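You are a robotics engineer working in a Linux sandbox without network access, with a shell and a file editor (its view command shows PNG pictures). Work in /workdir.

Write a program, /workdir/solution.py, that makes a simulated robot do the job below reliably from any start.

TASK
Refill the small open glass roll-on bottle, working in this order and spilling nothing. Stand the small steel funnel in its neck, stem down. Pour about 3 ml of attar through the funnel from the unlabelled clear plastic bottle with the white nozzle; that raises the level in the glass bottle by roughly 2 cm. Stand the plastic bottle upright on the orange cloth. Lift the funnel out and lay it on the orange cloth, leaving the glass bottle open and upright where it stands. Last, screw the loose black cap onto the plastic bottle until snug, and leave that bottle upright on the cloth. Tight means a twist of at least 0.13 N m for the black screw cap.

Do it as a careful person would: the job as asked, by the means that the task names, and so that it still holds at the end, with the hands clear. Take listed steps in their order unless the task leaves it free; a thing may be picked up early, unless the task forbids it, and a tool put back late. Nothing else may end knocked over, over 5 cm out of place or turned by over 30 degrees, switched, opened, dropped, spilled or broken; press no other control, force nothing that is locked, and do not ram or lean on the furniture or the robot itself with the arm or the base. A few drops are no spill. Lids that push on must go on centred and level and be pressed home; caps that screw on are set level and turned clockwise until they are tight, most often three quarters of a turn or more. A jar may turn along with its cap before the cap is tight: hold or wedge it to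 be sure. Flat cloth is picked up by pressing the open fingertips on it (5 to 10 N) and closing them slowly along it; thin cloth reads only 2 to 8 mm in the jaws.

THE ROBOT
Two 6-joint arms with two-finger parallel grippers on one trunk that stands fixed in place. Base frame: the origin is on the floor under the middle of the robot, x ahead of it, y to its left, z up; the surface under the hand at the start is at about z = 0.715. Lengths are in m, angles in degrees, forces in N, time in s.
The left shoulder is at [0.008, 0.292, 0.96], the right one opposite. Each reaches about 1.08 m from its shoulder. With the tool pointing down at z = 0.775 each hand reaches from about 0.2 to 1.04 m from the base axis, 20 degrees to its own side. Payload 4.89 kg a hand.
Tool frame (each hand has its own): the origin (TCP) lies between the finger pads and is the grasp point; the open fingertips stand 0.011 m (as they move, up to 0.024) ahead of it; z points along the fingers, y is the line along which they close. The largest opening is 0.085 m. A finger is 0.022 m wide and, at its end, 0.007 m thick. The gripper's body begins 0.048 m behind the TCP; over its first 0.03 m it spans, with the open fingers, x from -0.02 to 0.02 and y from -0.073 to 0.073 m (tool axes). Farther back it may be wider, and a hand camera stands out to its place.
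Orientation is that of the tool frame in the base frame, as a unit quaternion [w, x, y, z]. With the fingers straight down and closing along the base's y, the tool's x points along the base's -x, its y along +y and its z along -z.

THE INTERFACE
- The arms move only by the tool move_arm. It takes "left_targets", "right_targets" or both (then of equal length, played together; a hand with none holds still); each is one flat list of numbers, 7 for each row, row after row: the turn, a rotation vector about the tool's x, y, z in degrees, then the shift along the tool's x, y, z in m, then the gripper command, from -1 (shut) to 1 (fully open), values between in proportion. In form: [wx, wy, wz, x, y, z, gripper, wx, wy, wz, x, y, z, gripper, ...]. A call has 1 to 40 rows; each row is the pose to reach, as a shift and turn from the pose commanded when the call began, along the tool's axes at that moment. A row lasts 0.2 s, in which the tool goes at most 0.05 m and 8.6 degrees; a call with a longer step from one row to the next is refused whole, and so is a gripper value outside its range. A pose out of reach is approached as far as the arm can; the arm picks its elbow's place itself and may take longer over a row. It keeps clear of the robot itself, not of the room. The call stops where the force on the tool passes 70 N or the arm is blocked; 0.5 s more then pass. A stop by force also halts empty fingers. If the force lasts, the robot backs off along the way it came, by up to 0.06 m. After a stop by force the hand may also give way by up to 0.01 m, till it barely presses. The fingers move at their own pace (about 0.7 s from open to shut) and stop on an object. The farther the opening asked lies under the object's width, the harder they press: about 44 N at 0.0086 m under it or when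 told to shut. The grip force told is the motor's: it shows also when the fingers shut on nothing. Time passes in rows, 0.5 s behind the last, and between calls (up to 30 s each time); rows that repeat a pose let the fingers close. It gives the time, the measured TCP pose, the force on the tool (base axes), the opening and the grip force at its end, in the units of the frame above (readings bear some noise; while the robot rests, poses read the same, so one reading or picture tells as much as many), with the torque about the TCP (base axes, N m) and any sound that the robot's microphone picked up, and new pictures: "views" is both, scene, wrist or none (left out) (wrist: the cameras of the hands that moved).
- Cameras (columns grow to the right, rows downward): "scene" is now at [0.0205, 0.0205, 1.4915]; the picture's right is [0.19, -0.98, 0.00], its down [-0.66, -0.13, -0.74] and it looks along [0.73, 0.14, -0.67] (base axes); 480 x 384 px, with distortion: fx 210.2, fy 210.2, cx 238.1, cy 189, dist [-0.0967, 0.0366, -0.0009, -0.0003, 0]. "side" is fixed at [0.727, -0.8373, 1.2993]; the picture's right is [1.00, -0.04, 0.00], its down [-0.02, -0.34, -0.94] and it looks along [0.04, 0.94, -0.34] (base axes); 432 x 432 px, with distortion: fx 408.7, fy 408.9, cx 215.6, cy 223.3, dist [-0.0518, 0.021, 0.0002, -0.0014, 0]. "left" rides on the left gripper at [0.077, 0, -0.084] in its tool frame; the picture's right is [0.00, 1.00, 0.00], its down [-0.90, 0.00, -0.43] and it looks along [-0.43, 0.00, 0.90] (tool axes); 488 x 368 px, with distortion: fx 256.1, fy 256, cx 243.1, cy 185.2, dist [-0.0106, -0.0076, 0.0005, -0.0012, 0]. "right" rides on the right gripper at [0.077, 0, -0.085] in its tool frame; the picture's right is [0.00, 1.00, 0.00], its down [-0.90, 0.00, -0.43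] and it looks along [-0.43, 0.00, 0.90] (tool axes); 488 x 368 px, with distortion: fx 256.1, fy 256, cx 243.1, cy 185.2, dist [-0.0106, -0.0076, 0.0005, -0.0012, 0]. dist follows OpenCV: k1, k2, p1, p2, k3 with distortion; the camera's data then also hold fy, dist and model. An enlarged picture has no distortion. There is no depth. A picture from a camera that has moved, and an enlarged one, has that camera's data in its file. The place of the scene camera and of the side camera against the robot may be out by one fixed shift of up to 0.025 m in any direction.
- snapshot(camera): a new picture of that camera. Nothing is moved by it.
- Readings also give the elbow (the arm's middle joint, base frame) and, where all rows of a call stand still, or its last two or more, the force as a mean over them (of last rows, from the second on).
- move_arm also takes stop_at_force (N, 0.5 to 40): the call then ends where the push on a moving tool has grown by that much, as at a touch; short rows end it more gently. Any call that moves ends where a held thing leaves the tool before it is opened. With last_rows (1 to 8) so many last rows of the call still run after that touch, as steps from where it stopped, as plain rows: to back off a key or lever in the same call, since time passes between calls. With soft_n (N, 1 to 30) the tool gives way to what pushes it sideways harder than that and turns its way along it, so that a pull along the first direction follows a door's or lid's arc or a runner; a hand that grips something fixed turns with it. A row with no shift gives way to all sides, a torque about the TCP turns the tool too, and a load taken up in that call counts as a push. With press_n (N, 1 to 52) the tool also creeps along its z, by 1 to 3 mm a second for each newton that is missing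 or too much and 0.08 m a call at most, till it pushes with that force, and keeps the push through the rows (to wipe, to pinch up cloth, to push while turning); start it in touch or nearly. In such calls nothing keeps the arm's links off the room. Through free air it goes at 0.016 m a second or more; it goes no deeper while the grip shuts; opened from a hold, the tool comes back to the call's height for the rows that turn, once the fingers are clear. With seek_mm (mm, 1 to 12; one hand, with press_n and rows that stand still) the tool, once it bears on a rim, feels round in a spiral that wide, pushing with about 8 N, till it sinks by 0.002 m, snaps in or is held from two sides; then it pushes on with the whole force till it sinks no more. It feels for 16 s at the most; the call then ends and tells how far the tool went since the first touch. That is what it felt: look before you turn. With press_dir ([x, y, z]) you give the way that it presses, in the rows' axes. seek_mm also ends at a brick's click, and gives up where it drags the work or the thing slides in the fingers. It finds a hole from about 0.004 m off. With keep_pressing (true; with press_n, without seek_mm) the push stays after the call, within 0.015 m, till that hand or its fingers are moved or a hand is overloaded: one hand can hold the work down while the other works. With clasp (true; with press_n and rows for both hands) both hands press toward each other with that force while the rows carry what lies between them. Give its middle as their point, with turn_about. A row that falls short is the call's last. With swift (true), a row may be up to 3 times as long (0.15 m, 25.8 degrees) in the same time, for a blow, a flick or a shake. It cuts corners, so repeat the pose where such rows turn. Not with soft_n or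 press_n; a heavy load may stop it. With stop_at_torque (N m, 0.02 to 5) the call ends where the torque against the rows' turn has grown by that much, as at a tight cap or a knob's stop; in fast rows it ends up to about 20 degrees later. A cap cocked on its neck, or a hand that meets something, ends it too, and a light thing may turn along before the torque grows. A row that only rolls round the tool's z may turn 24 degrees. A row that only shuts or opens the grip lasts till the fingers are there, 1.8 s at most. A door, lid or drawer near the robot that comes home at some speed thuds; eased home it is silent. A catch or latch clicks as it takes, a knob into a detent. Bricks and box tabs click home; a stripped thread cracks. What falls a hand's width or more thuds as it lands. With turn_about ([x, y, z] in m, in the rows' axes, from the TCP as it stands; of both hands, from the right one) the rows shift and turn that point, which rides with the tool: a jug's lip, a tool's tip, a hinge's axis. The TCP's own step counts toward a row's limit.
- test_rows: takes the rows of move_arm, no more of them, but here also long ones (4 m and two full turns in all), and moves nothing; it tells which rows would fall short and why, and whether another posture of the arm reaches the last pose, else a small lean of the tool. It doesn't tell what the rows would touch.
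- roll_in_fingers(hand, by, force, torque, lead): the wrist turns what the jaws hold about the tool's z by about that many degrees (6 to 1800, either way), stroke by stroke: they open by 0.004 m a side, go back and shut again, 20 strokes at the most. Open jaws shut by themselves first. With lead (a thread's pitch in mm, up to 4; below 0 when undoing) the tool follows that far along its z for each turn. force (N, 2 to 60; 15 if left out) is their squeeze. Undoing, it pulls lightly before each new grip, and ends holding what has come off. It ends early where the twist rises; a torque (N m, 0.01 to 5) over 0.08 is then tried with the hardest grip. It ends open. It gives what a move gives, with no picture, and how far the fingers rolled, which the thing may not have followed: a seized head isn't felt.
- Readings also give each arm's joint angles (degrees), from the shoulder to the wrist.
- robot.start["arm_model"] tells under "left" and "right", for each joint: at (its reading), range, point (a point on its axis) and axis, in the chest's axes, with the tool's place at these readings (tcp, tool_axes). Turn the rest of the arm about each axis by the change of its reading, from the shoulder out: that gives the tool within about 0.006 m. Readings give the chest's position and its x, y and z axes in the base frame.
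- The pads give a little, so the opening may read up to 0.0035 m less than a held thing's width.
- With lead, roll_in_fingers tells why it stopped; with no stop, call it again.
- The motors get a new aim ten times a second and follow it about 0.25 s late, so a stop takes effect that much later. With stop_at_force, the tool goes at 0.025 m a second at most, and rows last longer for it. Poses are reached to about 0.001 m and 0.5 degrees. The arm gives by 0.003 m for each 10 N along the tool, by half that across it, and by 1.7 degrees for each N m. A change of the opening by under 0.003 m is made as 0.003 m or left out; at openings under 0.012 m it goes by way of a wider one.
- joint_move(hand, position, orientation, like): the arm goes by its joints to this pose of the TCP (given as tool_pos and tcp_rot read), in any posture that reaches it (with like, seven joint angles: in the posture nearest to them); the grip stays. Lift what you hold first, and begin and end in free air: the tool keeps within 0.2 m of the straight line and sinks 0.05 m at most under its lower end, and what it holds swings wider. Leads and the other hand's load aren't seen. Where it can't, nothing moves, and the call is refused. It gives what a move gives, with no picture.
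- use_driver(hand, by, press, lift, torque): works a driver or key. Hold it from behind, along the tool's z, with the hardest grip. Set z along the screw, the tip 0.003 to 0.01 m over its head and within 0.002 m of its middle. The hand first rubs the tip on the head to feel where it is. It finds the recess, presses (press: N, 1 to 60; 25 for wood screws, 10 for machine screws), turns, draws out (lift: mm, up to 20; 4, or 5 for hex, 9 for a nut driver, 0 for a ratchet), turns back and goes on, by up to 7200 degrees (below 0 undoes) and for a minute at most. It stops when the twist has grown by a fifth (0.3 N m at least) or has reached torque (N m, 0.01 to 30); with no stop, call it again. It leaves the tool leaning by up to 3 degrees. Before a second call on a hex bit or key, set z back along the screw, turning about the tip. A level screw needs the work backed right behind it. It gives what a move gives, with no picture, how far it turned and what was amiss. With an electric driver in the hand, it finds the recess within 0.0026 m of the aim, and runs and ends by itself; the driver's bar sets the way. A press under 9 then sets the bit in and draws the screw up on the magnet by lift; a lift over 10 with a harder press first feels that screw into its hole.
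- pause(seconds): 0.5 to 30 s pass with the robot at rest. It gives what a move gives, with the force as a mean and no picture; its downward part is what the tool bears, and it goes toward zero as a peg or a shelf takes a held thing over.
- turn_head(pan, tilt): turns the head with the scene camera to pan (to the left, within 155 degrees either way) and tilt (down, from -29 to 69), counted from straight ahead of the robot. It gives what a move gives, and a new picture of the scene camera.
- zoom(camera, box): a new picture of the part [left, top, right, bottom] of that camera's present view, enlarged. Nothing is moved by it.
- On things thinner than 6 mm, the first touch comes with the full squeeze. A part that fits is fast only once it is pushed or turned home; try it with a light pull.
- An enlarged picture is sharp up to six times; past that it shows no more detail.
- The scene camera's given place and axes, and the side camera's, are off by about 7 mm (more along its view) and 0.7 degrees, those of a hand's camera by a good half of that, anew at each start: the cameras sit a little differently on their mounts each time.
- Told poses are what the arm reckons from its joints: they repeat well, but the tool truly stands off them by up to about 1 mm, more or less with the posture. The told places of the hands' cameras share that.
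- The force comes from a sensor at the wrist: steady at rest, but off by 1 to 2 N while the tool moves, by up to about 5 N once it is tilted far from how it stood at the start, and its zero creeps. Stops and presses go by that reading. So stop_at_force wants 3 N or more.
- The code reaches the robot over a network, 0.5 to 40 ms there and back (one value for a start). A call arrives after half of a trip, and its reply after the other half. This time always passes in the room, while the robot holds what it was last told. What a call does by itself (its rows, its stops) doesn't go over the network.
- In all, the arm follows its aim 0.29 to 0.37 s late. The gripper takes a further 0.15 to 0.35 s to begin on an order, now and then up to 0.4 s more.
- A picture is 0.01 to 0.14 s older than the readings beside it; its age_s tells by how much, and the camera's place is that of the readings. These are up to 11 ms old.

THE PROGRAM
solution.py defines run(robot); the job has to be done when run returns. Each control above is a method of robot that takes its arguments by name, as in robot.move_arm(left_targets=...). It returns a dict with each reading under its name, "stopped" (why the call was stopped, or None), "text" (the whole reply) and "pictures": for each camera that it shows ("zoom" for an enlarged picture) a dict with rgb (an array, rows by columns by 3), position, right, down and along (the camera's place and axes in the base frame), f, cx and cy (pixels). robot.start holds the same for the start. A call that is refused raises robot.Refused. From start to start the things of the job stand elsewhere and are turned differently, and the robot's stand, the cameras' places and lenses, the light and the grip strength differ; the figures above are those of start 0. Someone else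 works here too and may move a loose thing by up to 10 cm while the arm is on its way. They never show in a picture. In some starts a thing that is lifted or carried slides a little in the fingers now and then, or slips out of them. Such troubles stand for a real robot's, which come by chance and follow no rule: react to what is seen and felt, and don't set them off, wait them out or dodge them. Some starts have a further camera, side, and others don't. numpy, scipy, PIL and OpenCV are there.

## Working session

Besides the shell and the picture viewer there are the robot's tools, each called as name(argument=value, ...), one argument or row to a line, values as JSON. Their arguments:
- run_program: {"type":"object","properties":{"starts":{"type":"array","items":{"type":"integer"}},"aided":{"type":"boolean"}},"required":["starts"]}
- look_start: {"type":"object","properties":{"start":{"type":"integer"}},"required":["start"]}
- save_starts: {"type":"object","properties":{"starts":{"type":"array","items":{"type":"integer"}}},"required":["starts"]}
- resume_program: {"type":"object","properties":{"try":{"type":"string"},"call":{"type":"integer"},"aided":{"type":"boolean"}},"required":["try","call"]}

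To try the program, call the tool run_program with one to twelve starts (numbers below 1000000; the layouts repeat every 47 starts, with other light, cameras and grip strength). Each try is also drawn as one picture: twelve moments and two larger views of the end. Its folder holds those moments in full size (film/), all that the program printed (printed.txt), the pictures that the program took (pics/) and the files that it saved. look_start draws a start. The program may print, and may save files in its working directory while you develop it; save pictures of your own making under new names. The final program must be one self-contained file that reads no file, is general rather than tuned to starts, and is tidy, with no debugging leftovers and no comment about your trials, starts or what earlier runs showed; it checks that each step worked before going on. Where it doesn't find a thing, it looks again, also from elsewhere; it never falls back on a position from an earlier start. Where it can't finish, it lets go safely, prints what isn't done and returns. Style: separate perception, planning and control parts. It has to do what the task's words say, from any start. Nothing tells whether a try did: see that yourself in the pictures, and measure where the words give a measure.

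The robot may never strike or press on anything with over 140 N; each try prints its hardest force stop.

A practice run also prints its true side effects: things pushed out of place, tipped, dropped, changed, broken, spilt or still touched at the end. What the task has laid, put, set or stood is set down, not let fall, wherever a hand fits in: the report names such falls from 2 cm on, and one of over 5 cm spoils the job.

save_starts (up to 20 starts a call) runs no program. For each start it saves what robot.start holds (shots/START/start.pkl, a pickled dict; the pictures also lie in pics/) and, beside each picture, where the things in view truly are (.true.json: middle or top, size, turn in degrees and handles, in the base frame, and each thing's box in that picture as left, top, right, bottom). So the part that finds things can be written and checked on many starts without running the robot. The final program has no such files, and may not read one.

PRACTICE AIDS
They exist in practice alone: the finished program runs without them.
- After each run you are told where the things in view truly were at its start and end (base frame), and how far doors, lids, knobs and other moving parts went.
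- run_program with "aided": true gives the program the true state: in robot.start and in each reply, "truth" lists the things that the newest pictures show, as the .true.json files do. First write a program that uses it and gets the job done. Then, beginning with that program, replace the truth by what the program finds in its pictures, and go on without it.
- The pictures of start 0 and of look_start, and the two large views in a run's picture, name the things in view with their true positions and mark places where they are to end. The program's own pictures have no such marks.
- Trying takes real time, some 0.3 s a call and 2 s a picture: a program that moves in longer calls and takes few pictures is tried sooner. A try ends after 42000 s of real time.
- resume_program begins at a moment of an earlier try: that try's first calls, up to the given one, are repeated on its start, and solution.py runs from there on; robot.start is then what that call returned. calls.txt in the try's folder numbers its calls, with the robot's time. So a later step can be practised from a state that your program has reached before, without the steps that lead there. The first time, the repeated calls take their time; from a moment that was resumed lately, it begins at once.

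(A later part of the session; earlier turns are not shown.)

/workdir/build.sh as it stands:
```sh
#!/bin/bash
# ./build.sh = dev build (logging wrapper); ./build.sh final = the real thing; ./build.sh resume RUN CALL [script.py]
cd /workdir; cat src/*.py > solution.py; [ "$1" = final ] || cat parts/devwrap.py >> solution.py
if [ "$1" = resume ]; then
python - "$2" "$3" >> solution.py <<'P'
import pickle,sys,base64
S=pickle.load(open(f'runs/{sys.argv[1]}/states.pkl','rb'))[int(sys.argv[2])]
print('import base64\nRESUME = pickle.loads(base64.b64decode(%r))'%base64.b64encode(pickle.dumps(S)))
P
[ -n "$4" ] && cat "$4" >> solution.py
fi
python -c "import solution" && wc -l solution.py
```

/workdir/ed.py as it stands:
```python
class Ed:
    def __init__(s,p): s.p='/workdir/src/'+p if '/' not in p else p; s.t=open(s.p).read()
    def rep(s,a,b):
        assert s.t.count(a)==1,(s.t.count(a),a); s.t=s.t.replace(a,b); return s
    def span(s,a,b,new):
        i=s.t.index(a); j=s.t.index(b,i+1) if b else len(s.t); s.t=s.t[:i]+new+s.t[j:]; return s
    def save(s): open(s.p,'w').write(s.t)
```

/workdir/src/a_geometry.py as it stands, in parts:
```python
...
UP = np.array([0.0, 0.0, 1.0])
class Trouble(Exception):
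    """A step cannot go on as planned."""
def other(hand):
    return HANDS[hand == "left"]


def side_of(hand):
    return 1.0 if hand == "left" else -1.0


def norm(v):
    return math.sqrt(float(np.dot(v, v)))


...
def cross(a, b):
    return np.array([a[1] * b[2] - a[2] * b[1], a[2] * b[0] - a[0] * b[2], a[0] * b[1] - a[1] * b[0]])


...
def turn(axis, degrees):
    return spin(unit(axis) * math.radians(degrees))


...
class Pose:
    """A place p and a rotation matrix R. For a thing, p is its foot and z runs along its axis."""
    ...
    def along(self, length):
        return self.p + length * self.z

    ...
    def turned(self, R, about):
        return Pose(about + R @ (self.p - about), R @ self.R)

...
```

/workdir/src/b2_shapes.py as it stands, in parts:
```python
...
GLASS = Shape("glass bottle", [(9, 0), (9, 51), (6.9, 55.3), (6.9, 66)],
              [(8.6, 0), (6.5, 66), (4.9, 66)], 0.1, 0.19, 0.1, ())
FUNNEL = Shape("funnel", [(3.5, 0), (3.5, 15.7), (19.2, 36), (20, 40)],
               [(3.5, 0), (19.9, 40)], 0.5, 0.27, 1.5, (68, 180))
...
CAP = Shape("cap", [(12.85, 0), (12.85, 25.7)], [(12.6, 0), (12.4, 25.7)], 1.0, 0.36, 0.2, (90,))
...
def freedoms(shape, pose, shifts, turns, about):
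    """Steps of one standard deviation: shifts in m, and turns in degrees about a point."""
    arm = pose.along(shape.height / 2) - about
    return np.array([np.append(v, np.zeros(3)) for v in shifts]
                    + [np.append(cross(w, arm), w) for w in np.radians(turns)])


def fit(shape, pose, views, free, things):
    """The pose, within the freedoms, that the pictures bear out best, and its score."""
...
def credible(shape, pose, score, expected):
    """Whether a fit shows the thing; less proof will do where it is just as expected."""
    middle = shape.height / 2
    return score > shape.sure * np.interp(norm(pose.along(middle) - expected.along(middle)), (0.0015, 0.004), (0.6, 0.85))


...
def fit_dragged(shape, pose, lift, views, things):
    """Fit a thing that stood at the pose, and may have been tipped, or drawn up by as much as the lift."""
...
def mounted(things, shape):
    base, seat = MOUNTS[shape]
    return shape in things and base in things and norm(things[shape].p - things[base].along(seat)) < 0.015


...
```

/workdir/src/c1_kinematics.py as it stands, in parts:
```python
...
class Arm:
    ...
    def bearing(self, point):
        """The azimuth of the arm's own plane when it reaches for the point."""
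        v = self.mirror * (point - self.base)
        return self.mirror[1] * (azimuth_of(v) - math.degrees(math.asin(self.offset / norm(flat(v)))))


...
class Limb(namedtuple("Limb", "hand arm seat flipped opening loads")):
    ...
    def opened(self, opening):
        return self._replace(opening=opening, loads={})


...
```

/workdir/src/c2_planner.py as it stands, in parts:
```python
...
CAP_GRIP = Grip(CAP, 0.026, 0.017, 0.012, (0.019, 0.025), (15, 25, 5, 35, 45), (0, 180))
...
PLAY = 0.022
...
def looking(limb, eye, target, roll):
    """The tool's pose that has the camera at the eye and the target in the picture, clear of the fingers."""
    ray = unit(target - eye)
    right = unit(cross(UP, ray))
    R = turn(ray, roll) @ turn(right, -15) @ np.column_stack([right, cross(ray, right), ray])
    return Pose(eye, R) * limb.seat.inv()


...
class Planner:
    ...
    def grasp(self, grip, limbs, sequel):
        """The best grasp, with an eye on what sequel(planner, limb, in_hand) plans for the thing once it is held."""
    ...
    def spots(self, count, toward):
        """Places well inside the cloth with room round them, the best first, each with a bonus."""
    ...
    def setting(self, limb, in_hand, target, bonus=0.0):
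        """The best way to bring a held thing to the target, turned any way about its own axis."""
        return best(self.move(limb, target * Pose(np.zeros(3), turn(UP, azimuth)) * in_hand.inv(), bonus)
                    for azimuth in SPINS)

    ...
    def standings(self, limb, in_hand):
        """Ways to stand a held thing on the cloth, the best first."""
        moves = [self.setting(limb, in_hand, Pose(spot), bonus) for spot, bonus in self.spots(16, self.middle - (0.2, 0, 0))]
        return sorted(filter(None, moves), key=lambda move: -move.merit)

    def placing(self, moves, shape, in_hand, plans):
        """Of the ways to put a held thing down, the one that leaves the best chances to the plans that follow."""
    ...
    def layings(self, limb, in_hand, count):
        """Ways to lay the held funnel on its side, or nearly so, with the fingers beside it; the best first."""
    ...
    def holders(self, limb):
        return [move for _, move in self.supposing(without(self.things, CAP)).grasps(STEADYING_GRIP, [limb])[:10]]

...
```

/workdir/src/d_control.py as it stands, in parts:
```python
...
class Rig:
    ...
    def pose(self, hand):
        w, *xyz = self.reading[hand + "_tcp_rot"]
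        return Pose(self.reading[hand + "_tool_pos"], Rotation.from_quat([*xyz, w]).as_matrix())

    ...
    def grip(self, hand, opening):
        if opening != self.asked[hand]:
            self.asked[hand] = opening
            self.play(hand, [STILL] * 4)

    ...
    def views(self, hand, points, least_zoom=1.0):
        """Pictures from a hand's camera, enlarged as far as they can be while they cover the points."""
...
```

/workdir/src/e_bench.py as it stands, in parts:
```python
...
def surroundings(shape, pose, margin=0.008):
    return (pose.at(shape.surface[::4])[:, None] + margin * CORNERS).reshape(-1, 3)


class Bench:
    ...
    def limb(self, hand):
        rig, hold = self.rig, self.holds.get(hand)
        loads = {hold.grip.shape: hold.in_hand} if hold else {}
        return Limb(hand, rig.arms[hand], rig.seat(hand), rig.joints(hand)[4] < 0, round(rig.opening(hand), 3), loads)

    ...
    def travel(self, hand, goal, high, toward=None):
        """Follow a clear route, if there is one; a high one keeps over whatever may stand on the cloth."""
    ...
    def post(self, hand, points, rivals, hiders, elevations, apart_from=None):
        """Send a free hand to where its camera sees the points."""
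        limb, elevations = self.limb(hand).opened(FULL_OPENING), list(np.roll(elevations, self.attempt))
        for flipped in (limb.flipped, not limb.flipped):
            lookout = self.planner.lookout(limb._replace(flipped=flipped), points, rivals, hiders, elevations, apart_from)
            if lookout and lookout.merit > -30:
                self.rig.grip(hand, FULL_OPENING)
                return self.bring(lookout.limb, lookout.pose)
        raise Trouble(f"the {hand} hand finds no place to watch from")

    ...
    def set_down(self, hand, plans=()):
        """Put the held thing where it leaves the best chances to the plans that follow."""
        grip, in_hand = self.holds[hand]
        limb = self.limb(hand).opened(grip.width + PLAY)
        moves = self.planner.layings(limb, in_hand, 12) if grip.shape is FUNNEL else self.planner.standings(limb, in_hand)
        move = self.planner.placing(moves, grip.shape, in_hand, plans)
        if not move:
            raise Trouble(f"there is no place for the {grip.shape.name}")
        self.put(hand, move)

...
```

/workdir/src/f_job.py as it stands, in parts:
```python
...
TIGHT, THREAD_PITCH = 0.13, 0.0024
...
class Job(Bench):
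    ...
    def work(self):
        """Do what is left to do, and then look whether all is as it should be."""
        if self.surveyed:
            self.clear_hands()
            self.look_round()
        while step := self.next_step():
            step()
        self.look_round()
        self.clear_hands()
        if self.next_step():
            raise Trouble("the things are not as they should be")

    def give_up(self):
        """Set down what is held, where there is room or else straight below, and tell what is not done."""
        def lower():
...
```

View /workdir/v/m.png

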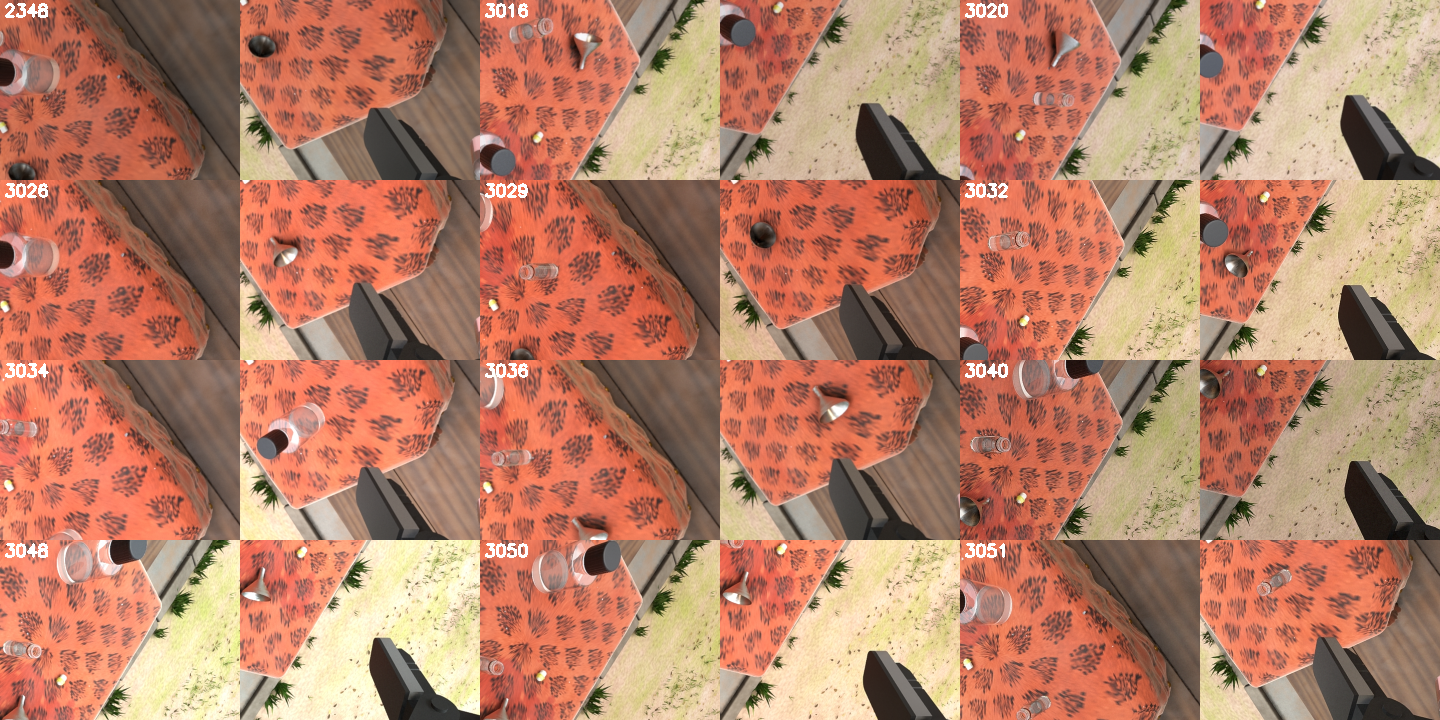

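```bash
cd /workdir && cat src/c1_kinematics.py; cat src/*.py > /tmp/f.py; python - <<'P'
import re,ast,collections
t=open('/tmp/f.py').read(); tree=ast.parse(t)
c=collections.Counter(re.findall(r'[A-Za-z_]\w*',t))
names=[n.name for n in ast.walk(tree) if isinstance(n,(ast.FunctionDef,ast.ClassDef))]+[x.id for n in tree.body if isinstance(n,ast.Assign) for tg in n.targets for x in ast.walk(tg) if isinstance(x,ast.Name)]
print('unused',[n for n in names if c[n]<2])
for f in ast.walk(tree):
    if isinstance(f,ast.FunctionDef):
        used={x.id for x in ast.walk(f) if isinstance(x,ast.Name) and isinstance(x.ctx,ast.Load)}
        st={x.id for x in ast.walk(f) if isinstance(x,ast.Name) and isinstance(x.ctx,ast.Store)}|{a.arg for a in f.args.args}
        u=st-used-{'_','self'}
        if u: print(f.name,u)
L=t.split('\n'); print(collections.Counter(len(l)>120 for l in L), max(map(len,L)))
print([l.strip() for l in L if '#' in l and '====' not in l])
P
```

```text
# ======================================================================================
# Planning: kinematics and clearances
# ======================================================================================

FULL_OPENING = 0.085
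NO_POINTS = np.zeros((0, 3))


class Arm:
    """Closed-form kinematics of one arm. The left arm is the mirror image of the right one."""

    def __init__(self, start, hand):
        model = start["arm_model"][hand]
        points, axes = np.array(model["point"]), np.array(model["axis"])
        n = unit(axes[1])
        self.mirror = np.array([1.0, -side_of(hand), 1.0])
        self.base = points[0] + start["chest position"]
        self.upper, self.fore = (norm(v - n * (v @ n)) for v in (points[3] - points[1], points[4] - points[3]))
        self.offset = abs((points[5] - points[0]) @ n)
        self.link = abs((points[6] - points[5]) @ unit(axes[5]))
        self.tool = abs((model["tcp"] - points[5]) @ unit(axes[6]))
        self.low, self.high = np.delete(model["range"], 2, 0).T

    def solve(self, pose, flipped):
        """Joint angles that reach the pose, or None."""
        z, x = self.mirror * pose.z, self.mirror * pose.R[:, 0]
        wrist = self.mirror * (pose.p - self.base) - self.tool * z
        radius = math.hypot(wrist[0], wrist[1])
        if radius < 2 * self.offset:
            return None
        q1 = math.atan2(wrist[1], wrist[0]) - math.asin(self.offset / radius)
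        ahead, n = np.array([math.cos(q1), math.sin(q1), 0.0]), np.array([-math.sin(q1), math.cos(q1), 0.0])
        link = cross(z, n)
        sine = -norm(link) if flipped else norm(link)
        if abs(sine) < 0.15:
            return None
        link /= sine
        end = wrist - self.link * link
        out, up = end @ ahead, end[2]
        cosine = (out ** 2 + up ** 2 - self.upper ** 2 - self.fore ** 2) / (2 * self.upper * self.fore)
        if abs(cosine) > 0.998:
            return None
        q3 = math.acos(cosine)
        q2 = math.atan2(out, up) - math.atan2(self.fore * math.sin(q3), self.upper + self.fore * cosine)
        q4 = q2 + q3 + math.pi / 2 - math.atan2(link @ ahead, link[2])
        q = np.degrees([q1, q2, q3, q4, math.atan2(sine, z @ n), math.atan2(cross(x, link) @ z, -link @ x)])
        middle = (self.low[3] + self.high[3]) / 2
        q[3] = middle + wrap(q[3] - middle)
        return q if np.all(q > self.low) and np.all(q < self.high) else None

    def forward(self, q):
        """The tool's pose and the corners of the arm from the shoulder to the wrist."""
        q1, q2, q3, q4, q5, q6 = np.radians(q)
        ahead, n = np.array([math.cos(q1), math.sin(q1), 0.0]), np.array([-math.sin(q1), math.cos(q1), 0.0])
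        upper, fore, link = (math.sin(a) * ahead + math.cos(a) * UP for a in (q2, q2 + q3, q2 + q3 - q4 + math.pi / 2))
        z = math.cos(q5) * n + math.sin(q5) * cross(n, link)
        x = -math.cos(q6) * link - math.sin(q6) * cross(z, link)
        steps = [self.offset * n, self.upper * upper, -self.offset * n, self.fore * fore, self.offset * n,
                 self.link * link, self.tool * z]
        corners = np.cumsum(steps, 0) * self.mirror + self.base
        x, z = self.mirror * x, self.mirror * z
        return Pose(corners[-1], np.column_stack([x, cross(z, x), z])), corners

    def spare(self, q):
        """How much farther the arm could stretch."""
        return self.upper + self.fore - math.sqrt(self.upper ** 2 + self.fore ** 2
                                                  + 2 * self.upper * self.fore * math.cos(math.radians(q[2])))

    def bearing(self, point):
        """The azimuth of the arm's own plane when it reaches for the point."""
        v = self.mirror * (point - self.base)
        return self.mirror[1] * (azimuth_of(v) - math.degrees(math.asin(self.offset / norm(flat(v)))))


# Balls that cover an arm: the link, the place along it and the radius.
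ARM_BALLS = np.array([(0, 0.6, 0.06), (0, 0.8, 0.06), (0, 1, 0.07), (1, 1, 0.07), (2, 0.2, 0.05), (2, 0.35, 0.05),
                      (2, 0.5, 0.05), (2, 0.65, 0.05), (2, 0.8, 0.05), (2, 1, 0.06), (3, 0.5, 0.05), (3, 1, 0.06),
                      (4, 0.5, 0.048), (4, 1, 0.06), (5, 0.17, 0.043)])


def arm_balls(corners):
    link, part = ARM_BALLS[:, 0].astype(int), ARM_BALLS[:, 1:2]
    return corners[link] * (1 - part) + corners[link + 1] * part, ARM_BALLS[:, 2]


@functools.lru_cache(64)
def hand_boxes(opening):
    """Boxes in tool axes that cover the hand, as low and high corners; the fingers come first."""
    y = opening / 2
    s = 0.013 * (1 - (max(opening - 0.008, 0.0) / 0.077) ** 2)
    wide = 0.062 + 0.15 * opening
    boxes = []
    for low, high in (((-0.011, y, s - 0.026), (0.011, y + 0.014, s + 0.011)),
                      ((-0.016, y, s - 0.045), (0.016, y + 0.034, s - 0.026)),
                      ((-0.02, y, -0.05), (0.02, min(y + 0.044, wide), s - 0.045))):
        boxes += [(low, high), ((low[0], -high[1], low[2]), (high[0], -low[1], high[2]))]
    boxes += [((-0.02, -wide, -0.098), (0.02, wide, -0.048)),
              ((-0.036, -0.036, -0.19), (0.036, 0.036, -0.096)),
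              ((-0.054, -0.017, -0.122), (-0.03, 0.017, -0.08)),
              ((0.036, -0.014, -0.124), (0.1, 0.014, -0.08))]
    return np.array(boxes).transpose(1, 0, 2)


@functools.lru_cache(64)
def hand_points(opening):
    """Points all over the hand's boxes."""
    grids = [np.meshgrid(*(np.linspace(a, b, 2 + int((b - a) / 0.022)) for a, b in zip(low, high)))
             for low, high in zip(*hand_boxes(opening))]
    return np.vstack([np.stack(g, -1).reshape(-1, 3) for g in grids])


def box_distance(points, low, high):
    """Signed distance from each point to the nearest box."""
    d = np.maximum(low - points[:, None], points[:, None] - high)
    return (np.sqrt((np.maximum(d, 0) ** 2).sum(2)) + np.minimum(d.max(2), 0)).min(1)


class Limb(namedtuple("Limb", "hand arm seat flipped opening loads")):
    """An arm as it is set: its camera's seat, the wrist's side, the opening and what it holds (shape to pose)."""

    def at(self, pose):
        q = self.arm.solve(pose, self.flipped)
        return None if q is None else Posture(self, q)

    def through(self, poses):
        """Postures along the poses, or None if the arm cannot pass through them smoothly."""
        postures = []
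        for pose in poses:
            posture = self.at(pose)
            if posture is None or (postures and np.abs(posture.q - postures[-1].q).max() > 100):
                return None
            postures.append(posture)
        return postures

    def opened(self, opening):
        return self._replace(opening=opening, loads={})


class Posture:
    """A limb at some joint angles, as balls round the arm and boxes round the hand."""

    def __init__(self, limb, q):
        self.limb, self.q = limb, q
        self.pose, corners = limb.arm.forward(q)
        self.centres, self.radii = arm_balls(corners)
        self.hull = self.pose.at(np.vstack([hand_points(limb.opening),
                                            *(pose.at(shape.surface) for shape, pose in limb.loads.items())]))

    def distance(self, points, radii=0.0):
        """The gap to some points or balls, exact up to some centimetres."""
        gap = ((cdist(points, self.centres) - self.radii).min(1) - radii).min(initial=0.1)
        local = self.pose.local(points)
        near = np.linalg.norm(local + 0.07 * UP, axis=1) < 0.17 + radii
        gaps = box_distance(local[near], *hand_boxes(self.limb.opening))
        for shape, pose in self.limb.loads.items():
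            gaps = np.minimum(gaps, shape.distance(pose.local(local[near])))
        return min(gap, (gaps - (radii[near] if np.ndim(radii) else radii)).min(initial=0.1))

    def gap_to(self, rival):
        return min(min(a.distance(b.hull), a.distance(b.centres, b.radii)) for a, b in ((self, rival), (rival, self)))

    def easy(self):
        """Whether the joints have travel to spare for corrections."""
        q, arm = self.q, self.limb.arm
        return q[2] > 13 and 17 < abs(q[4]) < 163 and np.all(q > arm.low + 5) and np.all(q < arm.high - 5)

    def strain(self):
        """A cost, in mm of clearance, for a nearly stretched arm and for a wrist near its limits."""
        return (250 * max(0.0, 0.04 - self.limb.arm.spare(self.q)) + 0.03 * abs(abs(self.q[4]) - 90)
                + 0.1 * max(0.0, abs(abs(self.q[4]) - 90) - 50) + 0.02 * max(0.0, abs(self.q[5]) - 100))
unused ['__mul__', 'bearing']
Counter({False: 1925, True: 12}) 125
['# Geometry', "# Perception: pictures, the cloth and the hand cameras' true places", '# Perception: finding round things by their outlines', '# What can sit on what, and how high over its foot.', '# Planning: kinematics and clearances', '# Balls that cover an arm: the link, the place along it and the radius.', '# Planning: grasps, places, lookouts and routes', '# How a thing is held: its width, the opening asked, how far out on the pads its axis lies,', '# and the heights, pitches and rolls to choose from, the best first.', '# A move to a pose, the pose from which the open hand comes or to which it leaves, and the merit in mm of clearance.', '# Control', '# Skills: looking, travelling, taking and putting', "# Standpoints of the left camera for a look over the cloth: the eye and its aim from the cloth's middle, and the roll.", '# Travelling',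 '# Looking', '# Taking and putting', '# The job', '# The funnel goes in', '# Pouring', '# The bottle and the funnel go back on the cloth', '# The cap goes on', '# Running the steps']
```

```bash
cd /workdir && awk 'length>120 {print FILENAME": "FNR": "$0}' src/*.py; grep -n "bearing" *.py parts/*.py | grep -v solution.py | head -3; grep -n "tight" src/f_job.py parts/*.py | cut -c1-140
```

```text
src/b2_shapes.py: 205:     return score > shape.sure * np.interp(norm(pose.along(middle) - expected.along(middle)), (0.0015, 0.004), (0.6, 0.85))
src/b2_shapes.py: 267:     free = freedoms(shape, pose, [0.0013 * aside, 0.0008 * cross(ray, aside)], [max(0.5, 0.6 * shape.wobble) * ray], point)
src/c2_planner.py: 155:         moves = [self.setting(limb, in_hand, Pose(spot), bonus) for spot, bonus in self.spots(16, self.middle - (0.2, 0, 0))]
src/c2_planner.py: 212:         return self.grasp(CAP_GRIP, limbs, lambda planner, limb, in_hand: planner.capping(limb, in_hand, holders[limb.hand]))
src/d_control.py: 10:     shift, angle = (v * min(0.8, scatter / (norm(v) + 1e-9)) for v, scatter in ((error.p, 0.0006), (error.rotvec(), 0.005)))
src/e_bench.py: 118:             pose = looking(self.limb(hand), middle + mirror * (aside @ eye), middle + mirror * aim, side_of(hand) * roll)
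src/e_bench.py: 200:             lookout = self.planner.lookout(limb._replace(flipped=flipped), points, rivals, hiders, elevations, apart_from)
src/e_bench.py: 304:         moves = self.planner.layings(limb, in_hand, 12) if grip.shape is FUNNEL else self.planner.standings(limb, in_hand)
src/f_job.py: 179:             glass, score = fit_dragged(GLASS, below, lift, self.rig.views(hand, surroundings(GLASS, below)), self.things)
src/f_job.py: 200:         poses = [tool.turned(turn(UP, angle), stem) for angle in np.interp(range(1, 20), (0, 5, 15, 20), (0, 20, -20, 0))]
src/f_job.py: 220:         capping = planner.capping(limb.opened(CAP_GRIP.width + PLAY), in_hand, planner.holders(self.limb(other(limb.hand))))
src/f_job.py: 349:         print("Not done, or not seen to be done:", "; ".join(step for step in done if not done[step]) or "the last check")
t.py:6:    A=Arm(d,h); print(A.solve(Pose(d[h+'_tool_pos'],tool_axes(0,0)),False).round(1),d[h+'_joint angles'], A.bearing(np.array([0.9,0,0.9])))
src/f_job.py:18:        self.poured = self.tight = False
src/f_job.py:34:        elif not (self.tight and mounted(self.things, CAP)):
src/f_job.py:207:        self.tight = False
src/f_job.py:209:        self.tighten(hand, 15 * (len(capping.swing) - 1))
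src/f_job.py:271:    def tighten(self, hand, span):
src/f_job.py:272:        """Start the thread under a light press, then turn the cap stroke by stroke until it is tight.
src/f_job.py:286:                self.tight = True
src/f_job.py:295:        raise Trouble("the cap does not get tight")
src/f_job.py:348:                "screwing the cap on": self.tight and mounted(things, CAP)}
```

```bash
cd /workdir && cp -r src bak/044 && python - <<'P'
from ed import Ed
Ed('c1_kinematics.py').span('\n    def bearing(','\n\n# Balls that cover','').save()
e=Ed('b2_shapes.py')
e.rep("""    middle = shape.height / 2
    return score > shape.sure * np.interp(norm(pose.along(middle) - expected.along(middle)), (0.0015, 0.004), (0.6, 0.85))
""","""    surprise = norm(pose.along(shape.height / 2) - expected.along(shape.height / 2))
    return score > shape.sure * np.interp(surprise, (0.0015, 0.004), (0.6, 0.85))
""")
e.rep("""    free = freedoms(shape, pose, [0.0013 * aside, 0.0008 * cross(ray, aside)], [max(0.5, 0.6 * shape.wobble) * ray], point)
    seen, score = fit(shape, pose, [view], free, things)
""","""    shifts, turns = [0.0013 * aside, 0.0008 * cross(ray, aside)], [max(0.5, 0.6 * shape.wobble) * ray]
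    seen, score = fit(shape, pose, [view], freedoms(shape, pose, shifts, turns, point), things)
""").save()
e=Ed('c2_planner.py')
e.rep("""        moves = [self.setting(limb, in_hand, Pose(spot), bonus) for spot, bonus in self.spots(16, self.middle - (0.2, 0, 0))]
""","""        spots = self.spots(16, self.middle - (0.2, 0, 0))
        moves = [self.setting(limb, in_hand, Pose(spot), bonus) for spot, bonus in spots]
""")
e.rep("lambda planner, limb, in_hand: planner.capping(limb, in_hand, holders[limb.hand]))","lambda after, limb, in_hand: after.capping(limb, in_hand, holders[limb.hand]))").save()
Ed('d_control.py').rep("""(norm(v) + 1e-9)) for v, scatter in""","""(norm(v) + 1e-9))
                    for v, scatter in""").save()
e=Ed('e_bench.py')
e.rep("""            pose = looking(self.limb(hand), middle + mirror * (aside @ eye), middle + mirror * aim, side_of(hand) * roll)
            if self.travel(hand, pose, True):
""","""            eye, aim = middle + mirror * (aside @ eye), middle + mirror * aim
            if self.travel(hand, looking(self.limb(hand), eye, aim, side_of(hand) * roll), True):
""")
e.rep("""        for flipped in (limb.flipped, not limb.flipped):
            lookout = self.planner.lookout(limb._replace(flipped=flipped), points, rivals, hiders, elevations, apart_from)
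""","""        for option in (limb, limb._replace(flipped=not limb.flipped)):
            lookout = self.planner.lookout(option, points, rivals, hiders, elevations, apart_from)
""")
e.rep("""        limb = self.limb(hand).opened(grip.width + PLAY)
        moves = self.planner.layings(limb, in_hand, 12) if grip.shape is FUNNEL else self.planner.standings(limb, in_hand)
        move = self.planner.placing(moves, grip.shape, in_hand, plans)
""","""        planner, limb = self.planner, self.limb(hand).opened(grip.width + PLAY)
        moves = planner.layings(limb, in_hand, 12) if grip.shape is FUNNEL else planner.standings(limb, in_hand)
        move = planner.placing(moves, grip.shape, in_hand, plans)
""").save()
e=Ed('f_job.py')
e.rep("""            glass, score = fit_dragged(GLASS, below, lift, self.rig.views(hand, surroundings(GLASS, below)), self.things)
""","""            views = self.rig.views(hand, surroundings(GLASS, below))
            glass, score = fit_dragged(GLASS, below, lift, views, self.things)
""")
e.rep("""        poses = [tool.turned(turn(UP, angle), stem) for angle in np.interp(range(1, 20), (0, 5, 15, 20), (0, 20, -20, 0))]
""","""        angles = np.interp(range(1, 20), (0, 5, 15, 20), (0, 20, -20, 0))
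        poses = [tool.turned(turn(UP, angle), stem) for angle in angles]
""")
e.rep("""        capping = planner.capping(limb.opened(CAP_GRIP.width + PLAY), in_hand, planner.holders(self.limb(other(limb.hand))))
""","""        holders = planner.holders(self.limb(other(limb.hand)))
        capping = planner.capping(limb.opened(CAP_GRIP.width + PLAY), in_hand, holders)
""")
e.rep("""        print("Not done, or not seen to be done:", "; ".join(step for step in done if not done[step]) or "the last check")
""","""        undone = [step for step in done if not done[step]] or ["the last check"]
        print(f"Not done, or not seen to be done: {'; '.join(undone)}.")
""")
e.rep("        self.poured = self.tight = False\n","        self.poured, self.cap_twist = False, 0.0\n")
e.rep("elif not (self.tight and mounted(self.things, CAP)):","elif not (self.cap_twist > TIGHT and mounted(self.things, CAP)):")
e.rep("        self.tight = False\n","        self.cap_twist = 0.0\n")
e.rep("                self.tight = True\n","                self.cap_twist = twist\n")
e.rep("self.tight and mounted(things, CAP)","self.cap_twist > TIGHT and mounted(things, CAP)")
e.rep("""            raise Trouble("the things are not as they should be")
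""","""            raise Trouble("the things are not as they should be")
        rise = 1000 * (self.level - self.first_level)
        print(f"Done: the level rose by {rise:.1f} mm, and the cap was tightened to {self.cap_twist:.2f} N m.")
""").save()
P
awk 'length>120 {print FILENAME": "FNR": "$0}' src/*.py; sed -n 60,72p src/c1_kinematics.py; ./build.sh; cat replay.py | head -40; cp -r src bak/045
```

```text
src/c2_planner.py: 213:         return self.grasp(CAP_GRIP, limbs, lambda after, limb, in_hand: after.capping(limb, in_hand, holders[limb.hand]))
        steps = [self.offset * n, self.upper * upper, -self.offset * n, self.fore * fore, self.offset * n,
                 self.link * link, self.tool * z]
        corners = np.cumsum(steps, 0) * self.mirror + self.base
        x, z = self.mirror * x, self.mirror * z
        return Pose(corners[-1], np.column_stack([x, cross(z, x), z])), corners

    def spare(self, q):
        """How much farther the arm could stretch."""
        return self.upper + self.fore - math.sqrt(self.upper ** 2 + self.fore ** 2
                                                  + 2 * self.upper * self.fore * math.cos(math.radians(q[2])))


# Balls that cover an arm: the link, the place along it and the radius.
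2076 solution.py
"""python replay.py RUN : replay recorded replies through the current solution.py (dev build)."""
import sys, pickle, glob, cv2, numpy as np
class Replay:
    class Refused(Exception): pass
    def __init__(self, run, stop=None):
        self.start, self.calls = pickle.load(open(f'runs/{run}/rec.pkl', 'rb')); self.n = 0; self.stop = stop
        files = sorted(glob.glob(f'runs/{run}/pics/*_zoom.png'), key=lambda f: int(f.split('/')[-1].split('_')[0]))
        self.files = dict(zip([k for k, c in enumerate(self.calls) if c[0] == 'zoom'], files))
    def reply(self, k):
        r = self.calls[k][2]
        if k in self.files: r['pictures']['zoom']['rgb'] = cv2.imread(self.files[k])[..., ::-1].copy()
        return r
    def __getattr__(self, name):
        def call(**kw):
            out = {}
            while self.n < len(self.calls) and name == 'zoom' and self.calls[self.n][0] != 'zoom':
                out.update(self.calls[self.n][2]); self.n += 1; sys.modules['solution'].REC.calls.append(('skipped', {}, {}))
            if self.n >= len(self.calls) or (self.stop and self.n >= self.stop): raise EOFError(f'ended at {self.n}')
            if name != 'zoom' and self.calls[self.n][0] == 'zoom':
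                self.extra = True; return {'stopped': None, 'drop': True}
            self.n += 1
            if isinstance(self.calls[self.n - 1][2], str): raise self.Refused(self.calls[self.n - 1][2])
            return {**out, **self.reply(self.n - 1)}
        return call
if __name__ == '__main__':
    import solution
    solution.run(Replay(sys.argv[1])); print('\n'.join(solution.LOG)); pickle.dump(solution.FITS, open(f'runs/{sys.argv[1]}/fits.pkl' if len(sys.argv) > 2 else '/tmp/fits.pkl', 'wb'))
    if len(sys.argv) > 2: pickle.dump(solution.STATES, open(f'runs/{sys.argv[1]}/states.pkl', 'wb'))
```

```bash
cd /workdir && python - <<'P'
from ed import Ed
Ed('c2_planner.py').rep("""        return self.grasp(CAP_GRIP, limbs, lambda after, limb, in_hand: after.capping(limb, in_hand, holders[limb.hand]))
""","""        return self.grasp(CAP_GRIP, limbs,
                          lambda after, limb, in_hand: after.capping(limb, in_hand, holders[limb.hand]))
""").save()
import random
random.seed(5); S=[]
for L in (0,2,5,7,10,13,17,23,30,35,38,44): S.append(47*random.randrange(200,21000)+L)
print(S)
P
./build.sh final; grep -nE "open\(|pickle|truth|import " solution.py; md5sum solution.py; cp -r src bak/045b
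```

```text
[968717, 402792, 561561, 825703, 54060, 726492, 392937, 89276, 250963, 183758, 581992, 731834]
1940 solution.py
6:import contextlib
7:import functools
8:import itertools
9:import math
10:from collections import namedtuple
12:import cv2
13:import numpy as np
14:from scipy.optimize import least_squares
15:from scipy.spatial.distance import cdist
16:from scipy.spatial.transform import Rotation
e66544749ab915cb3f4a81ef74ee4dba  solution.py
```

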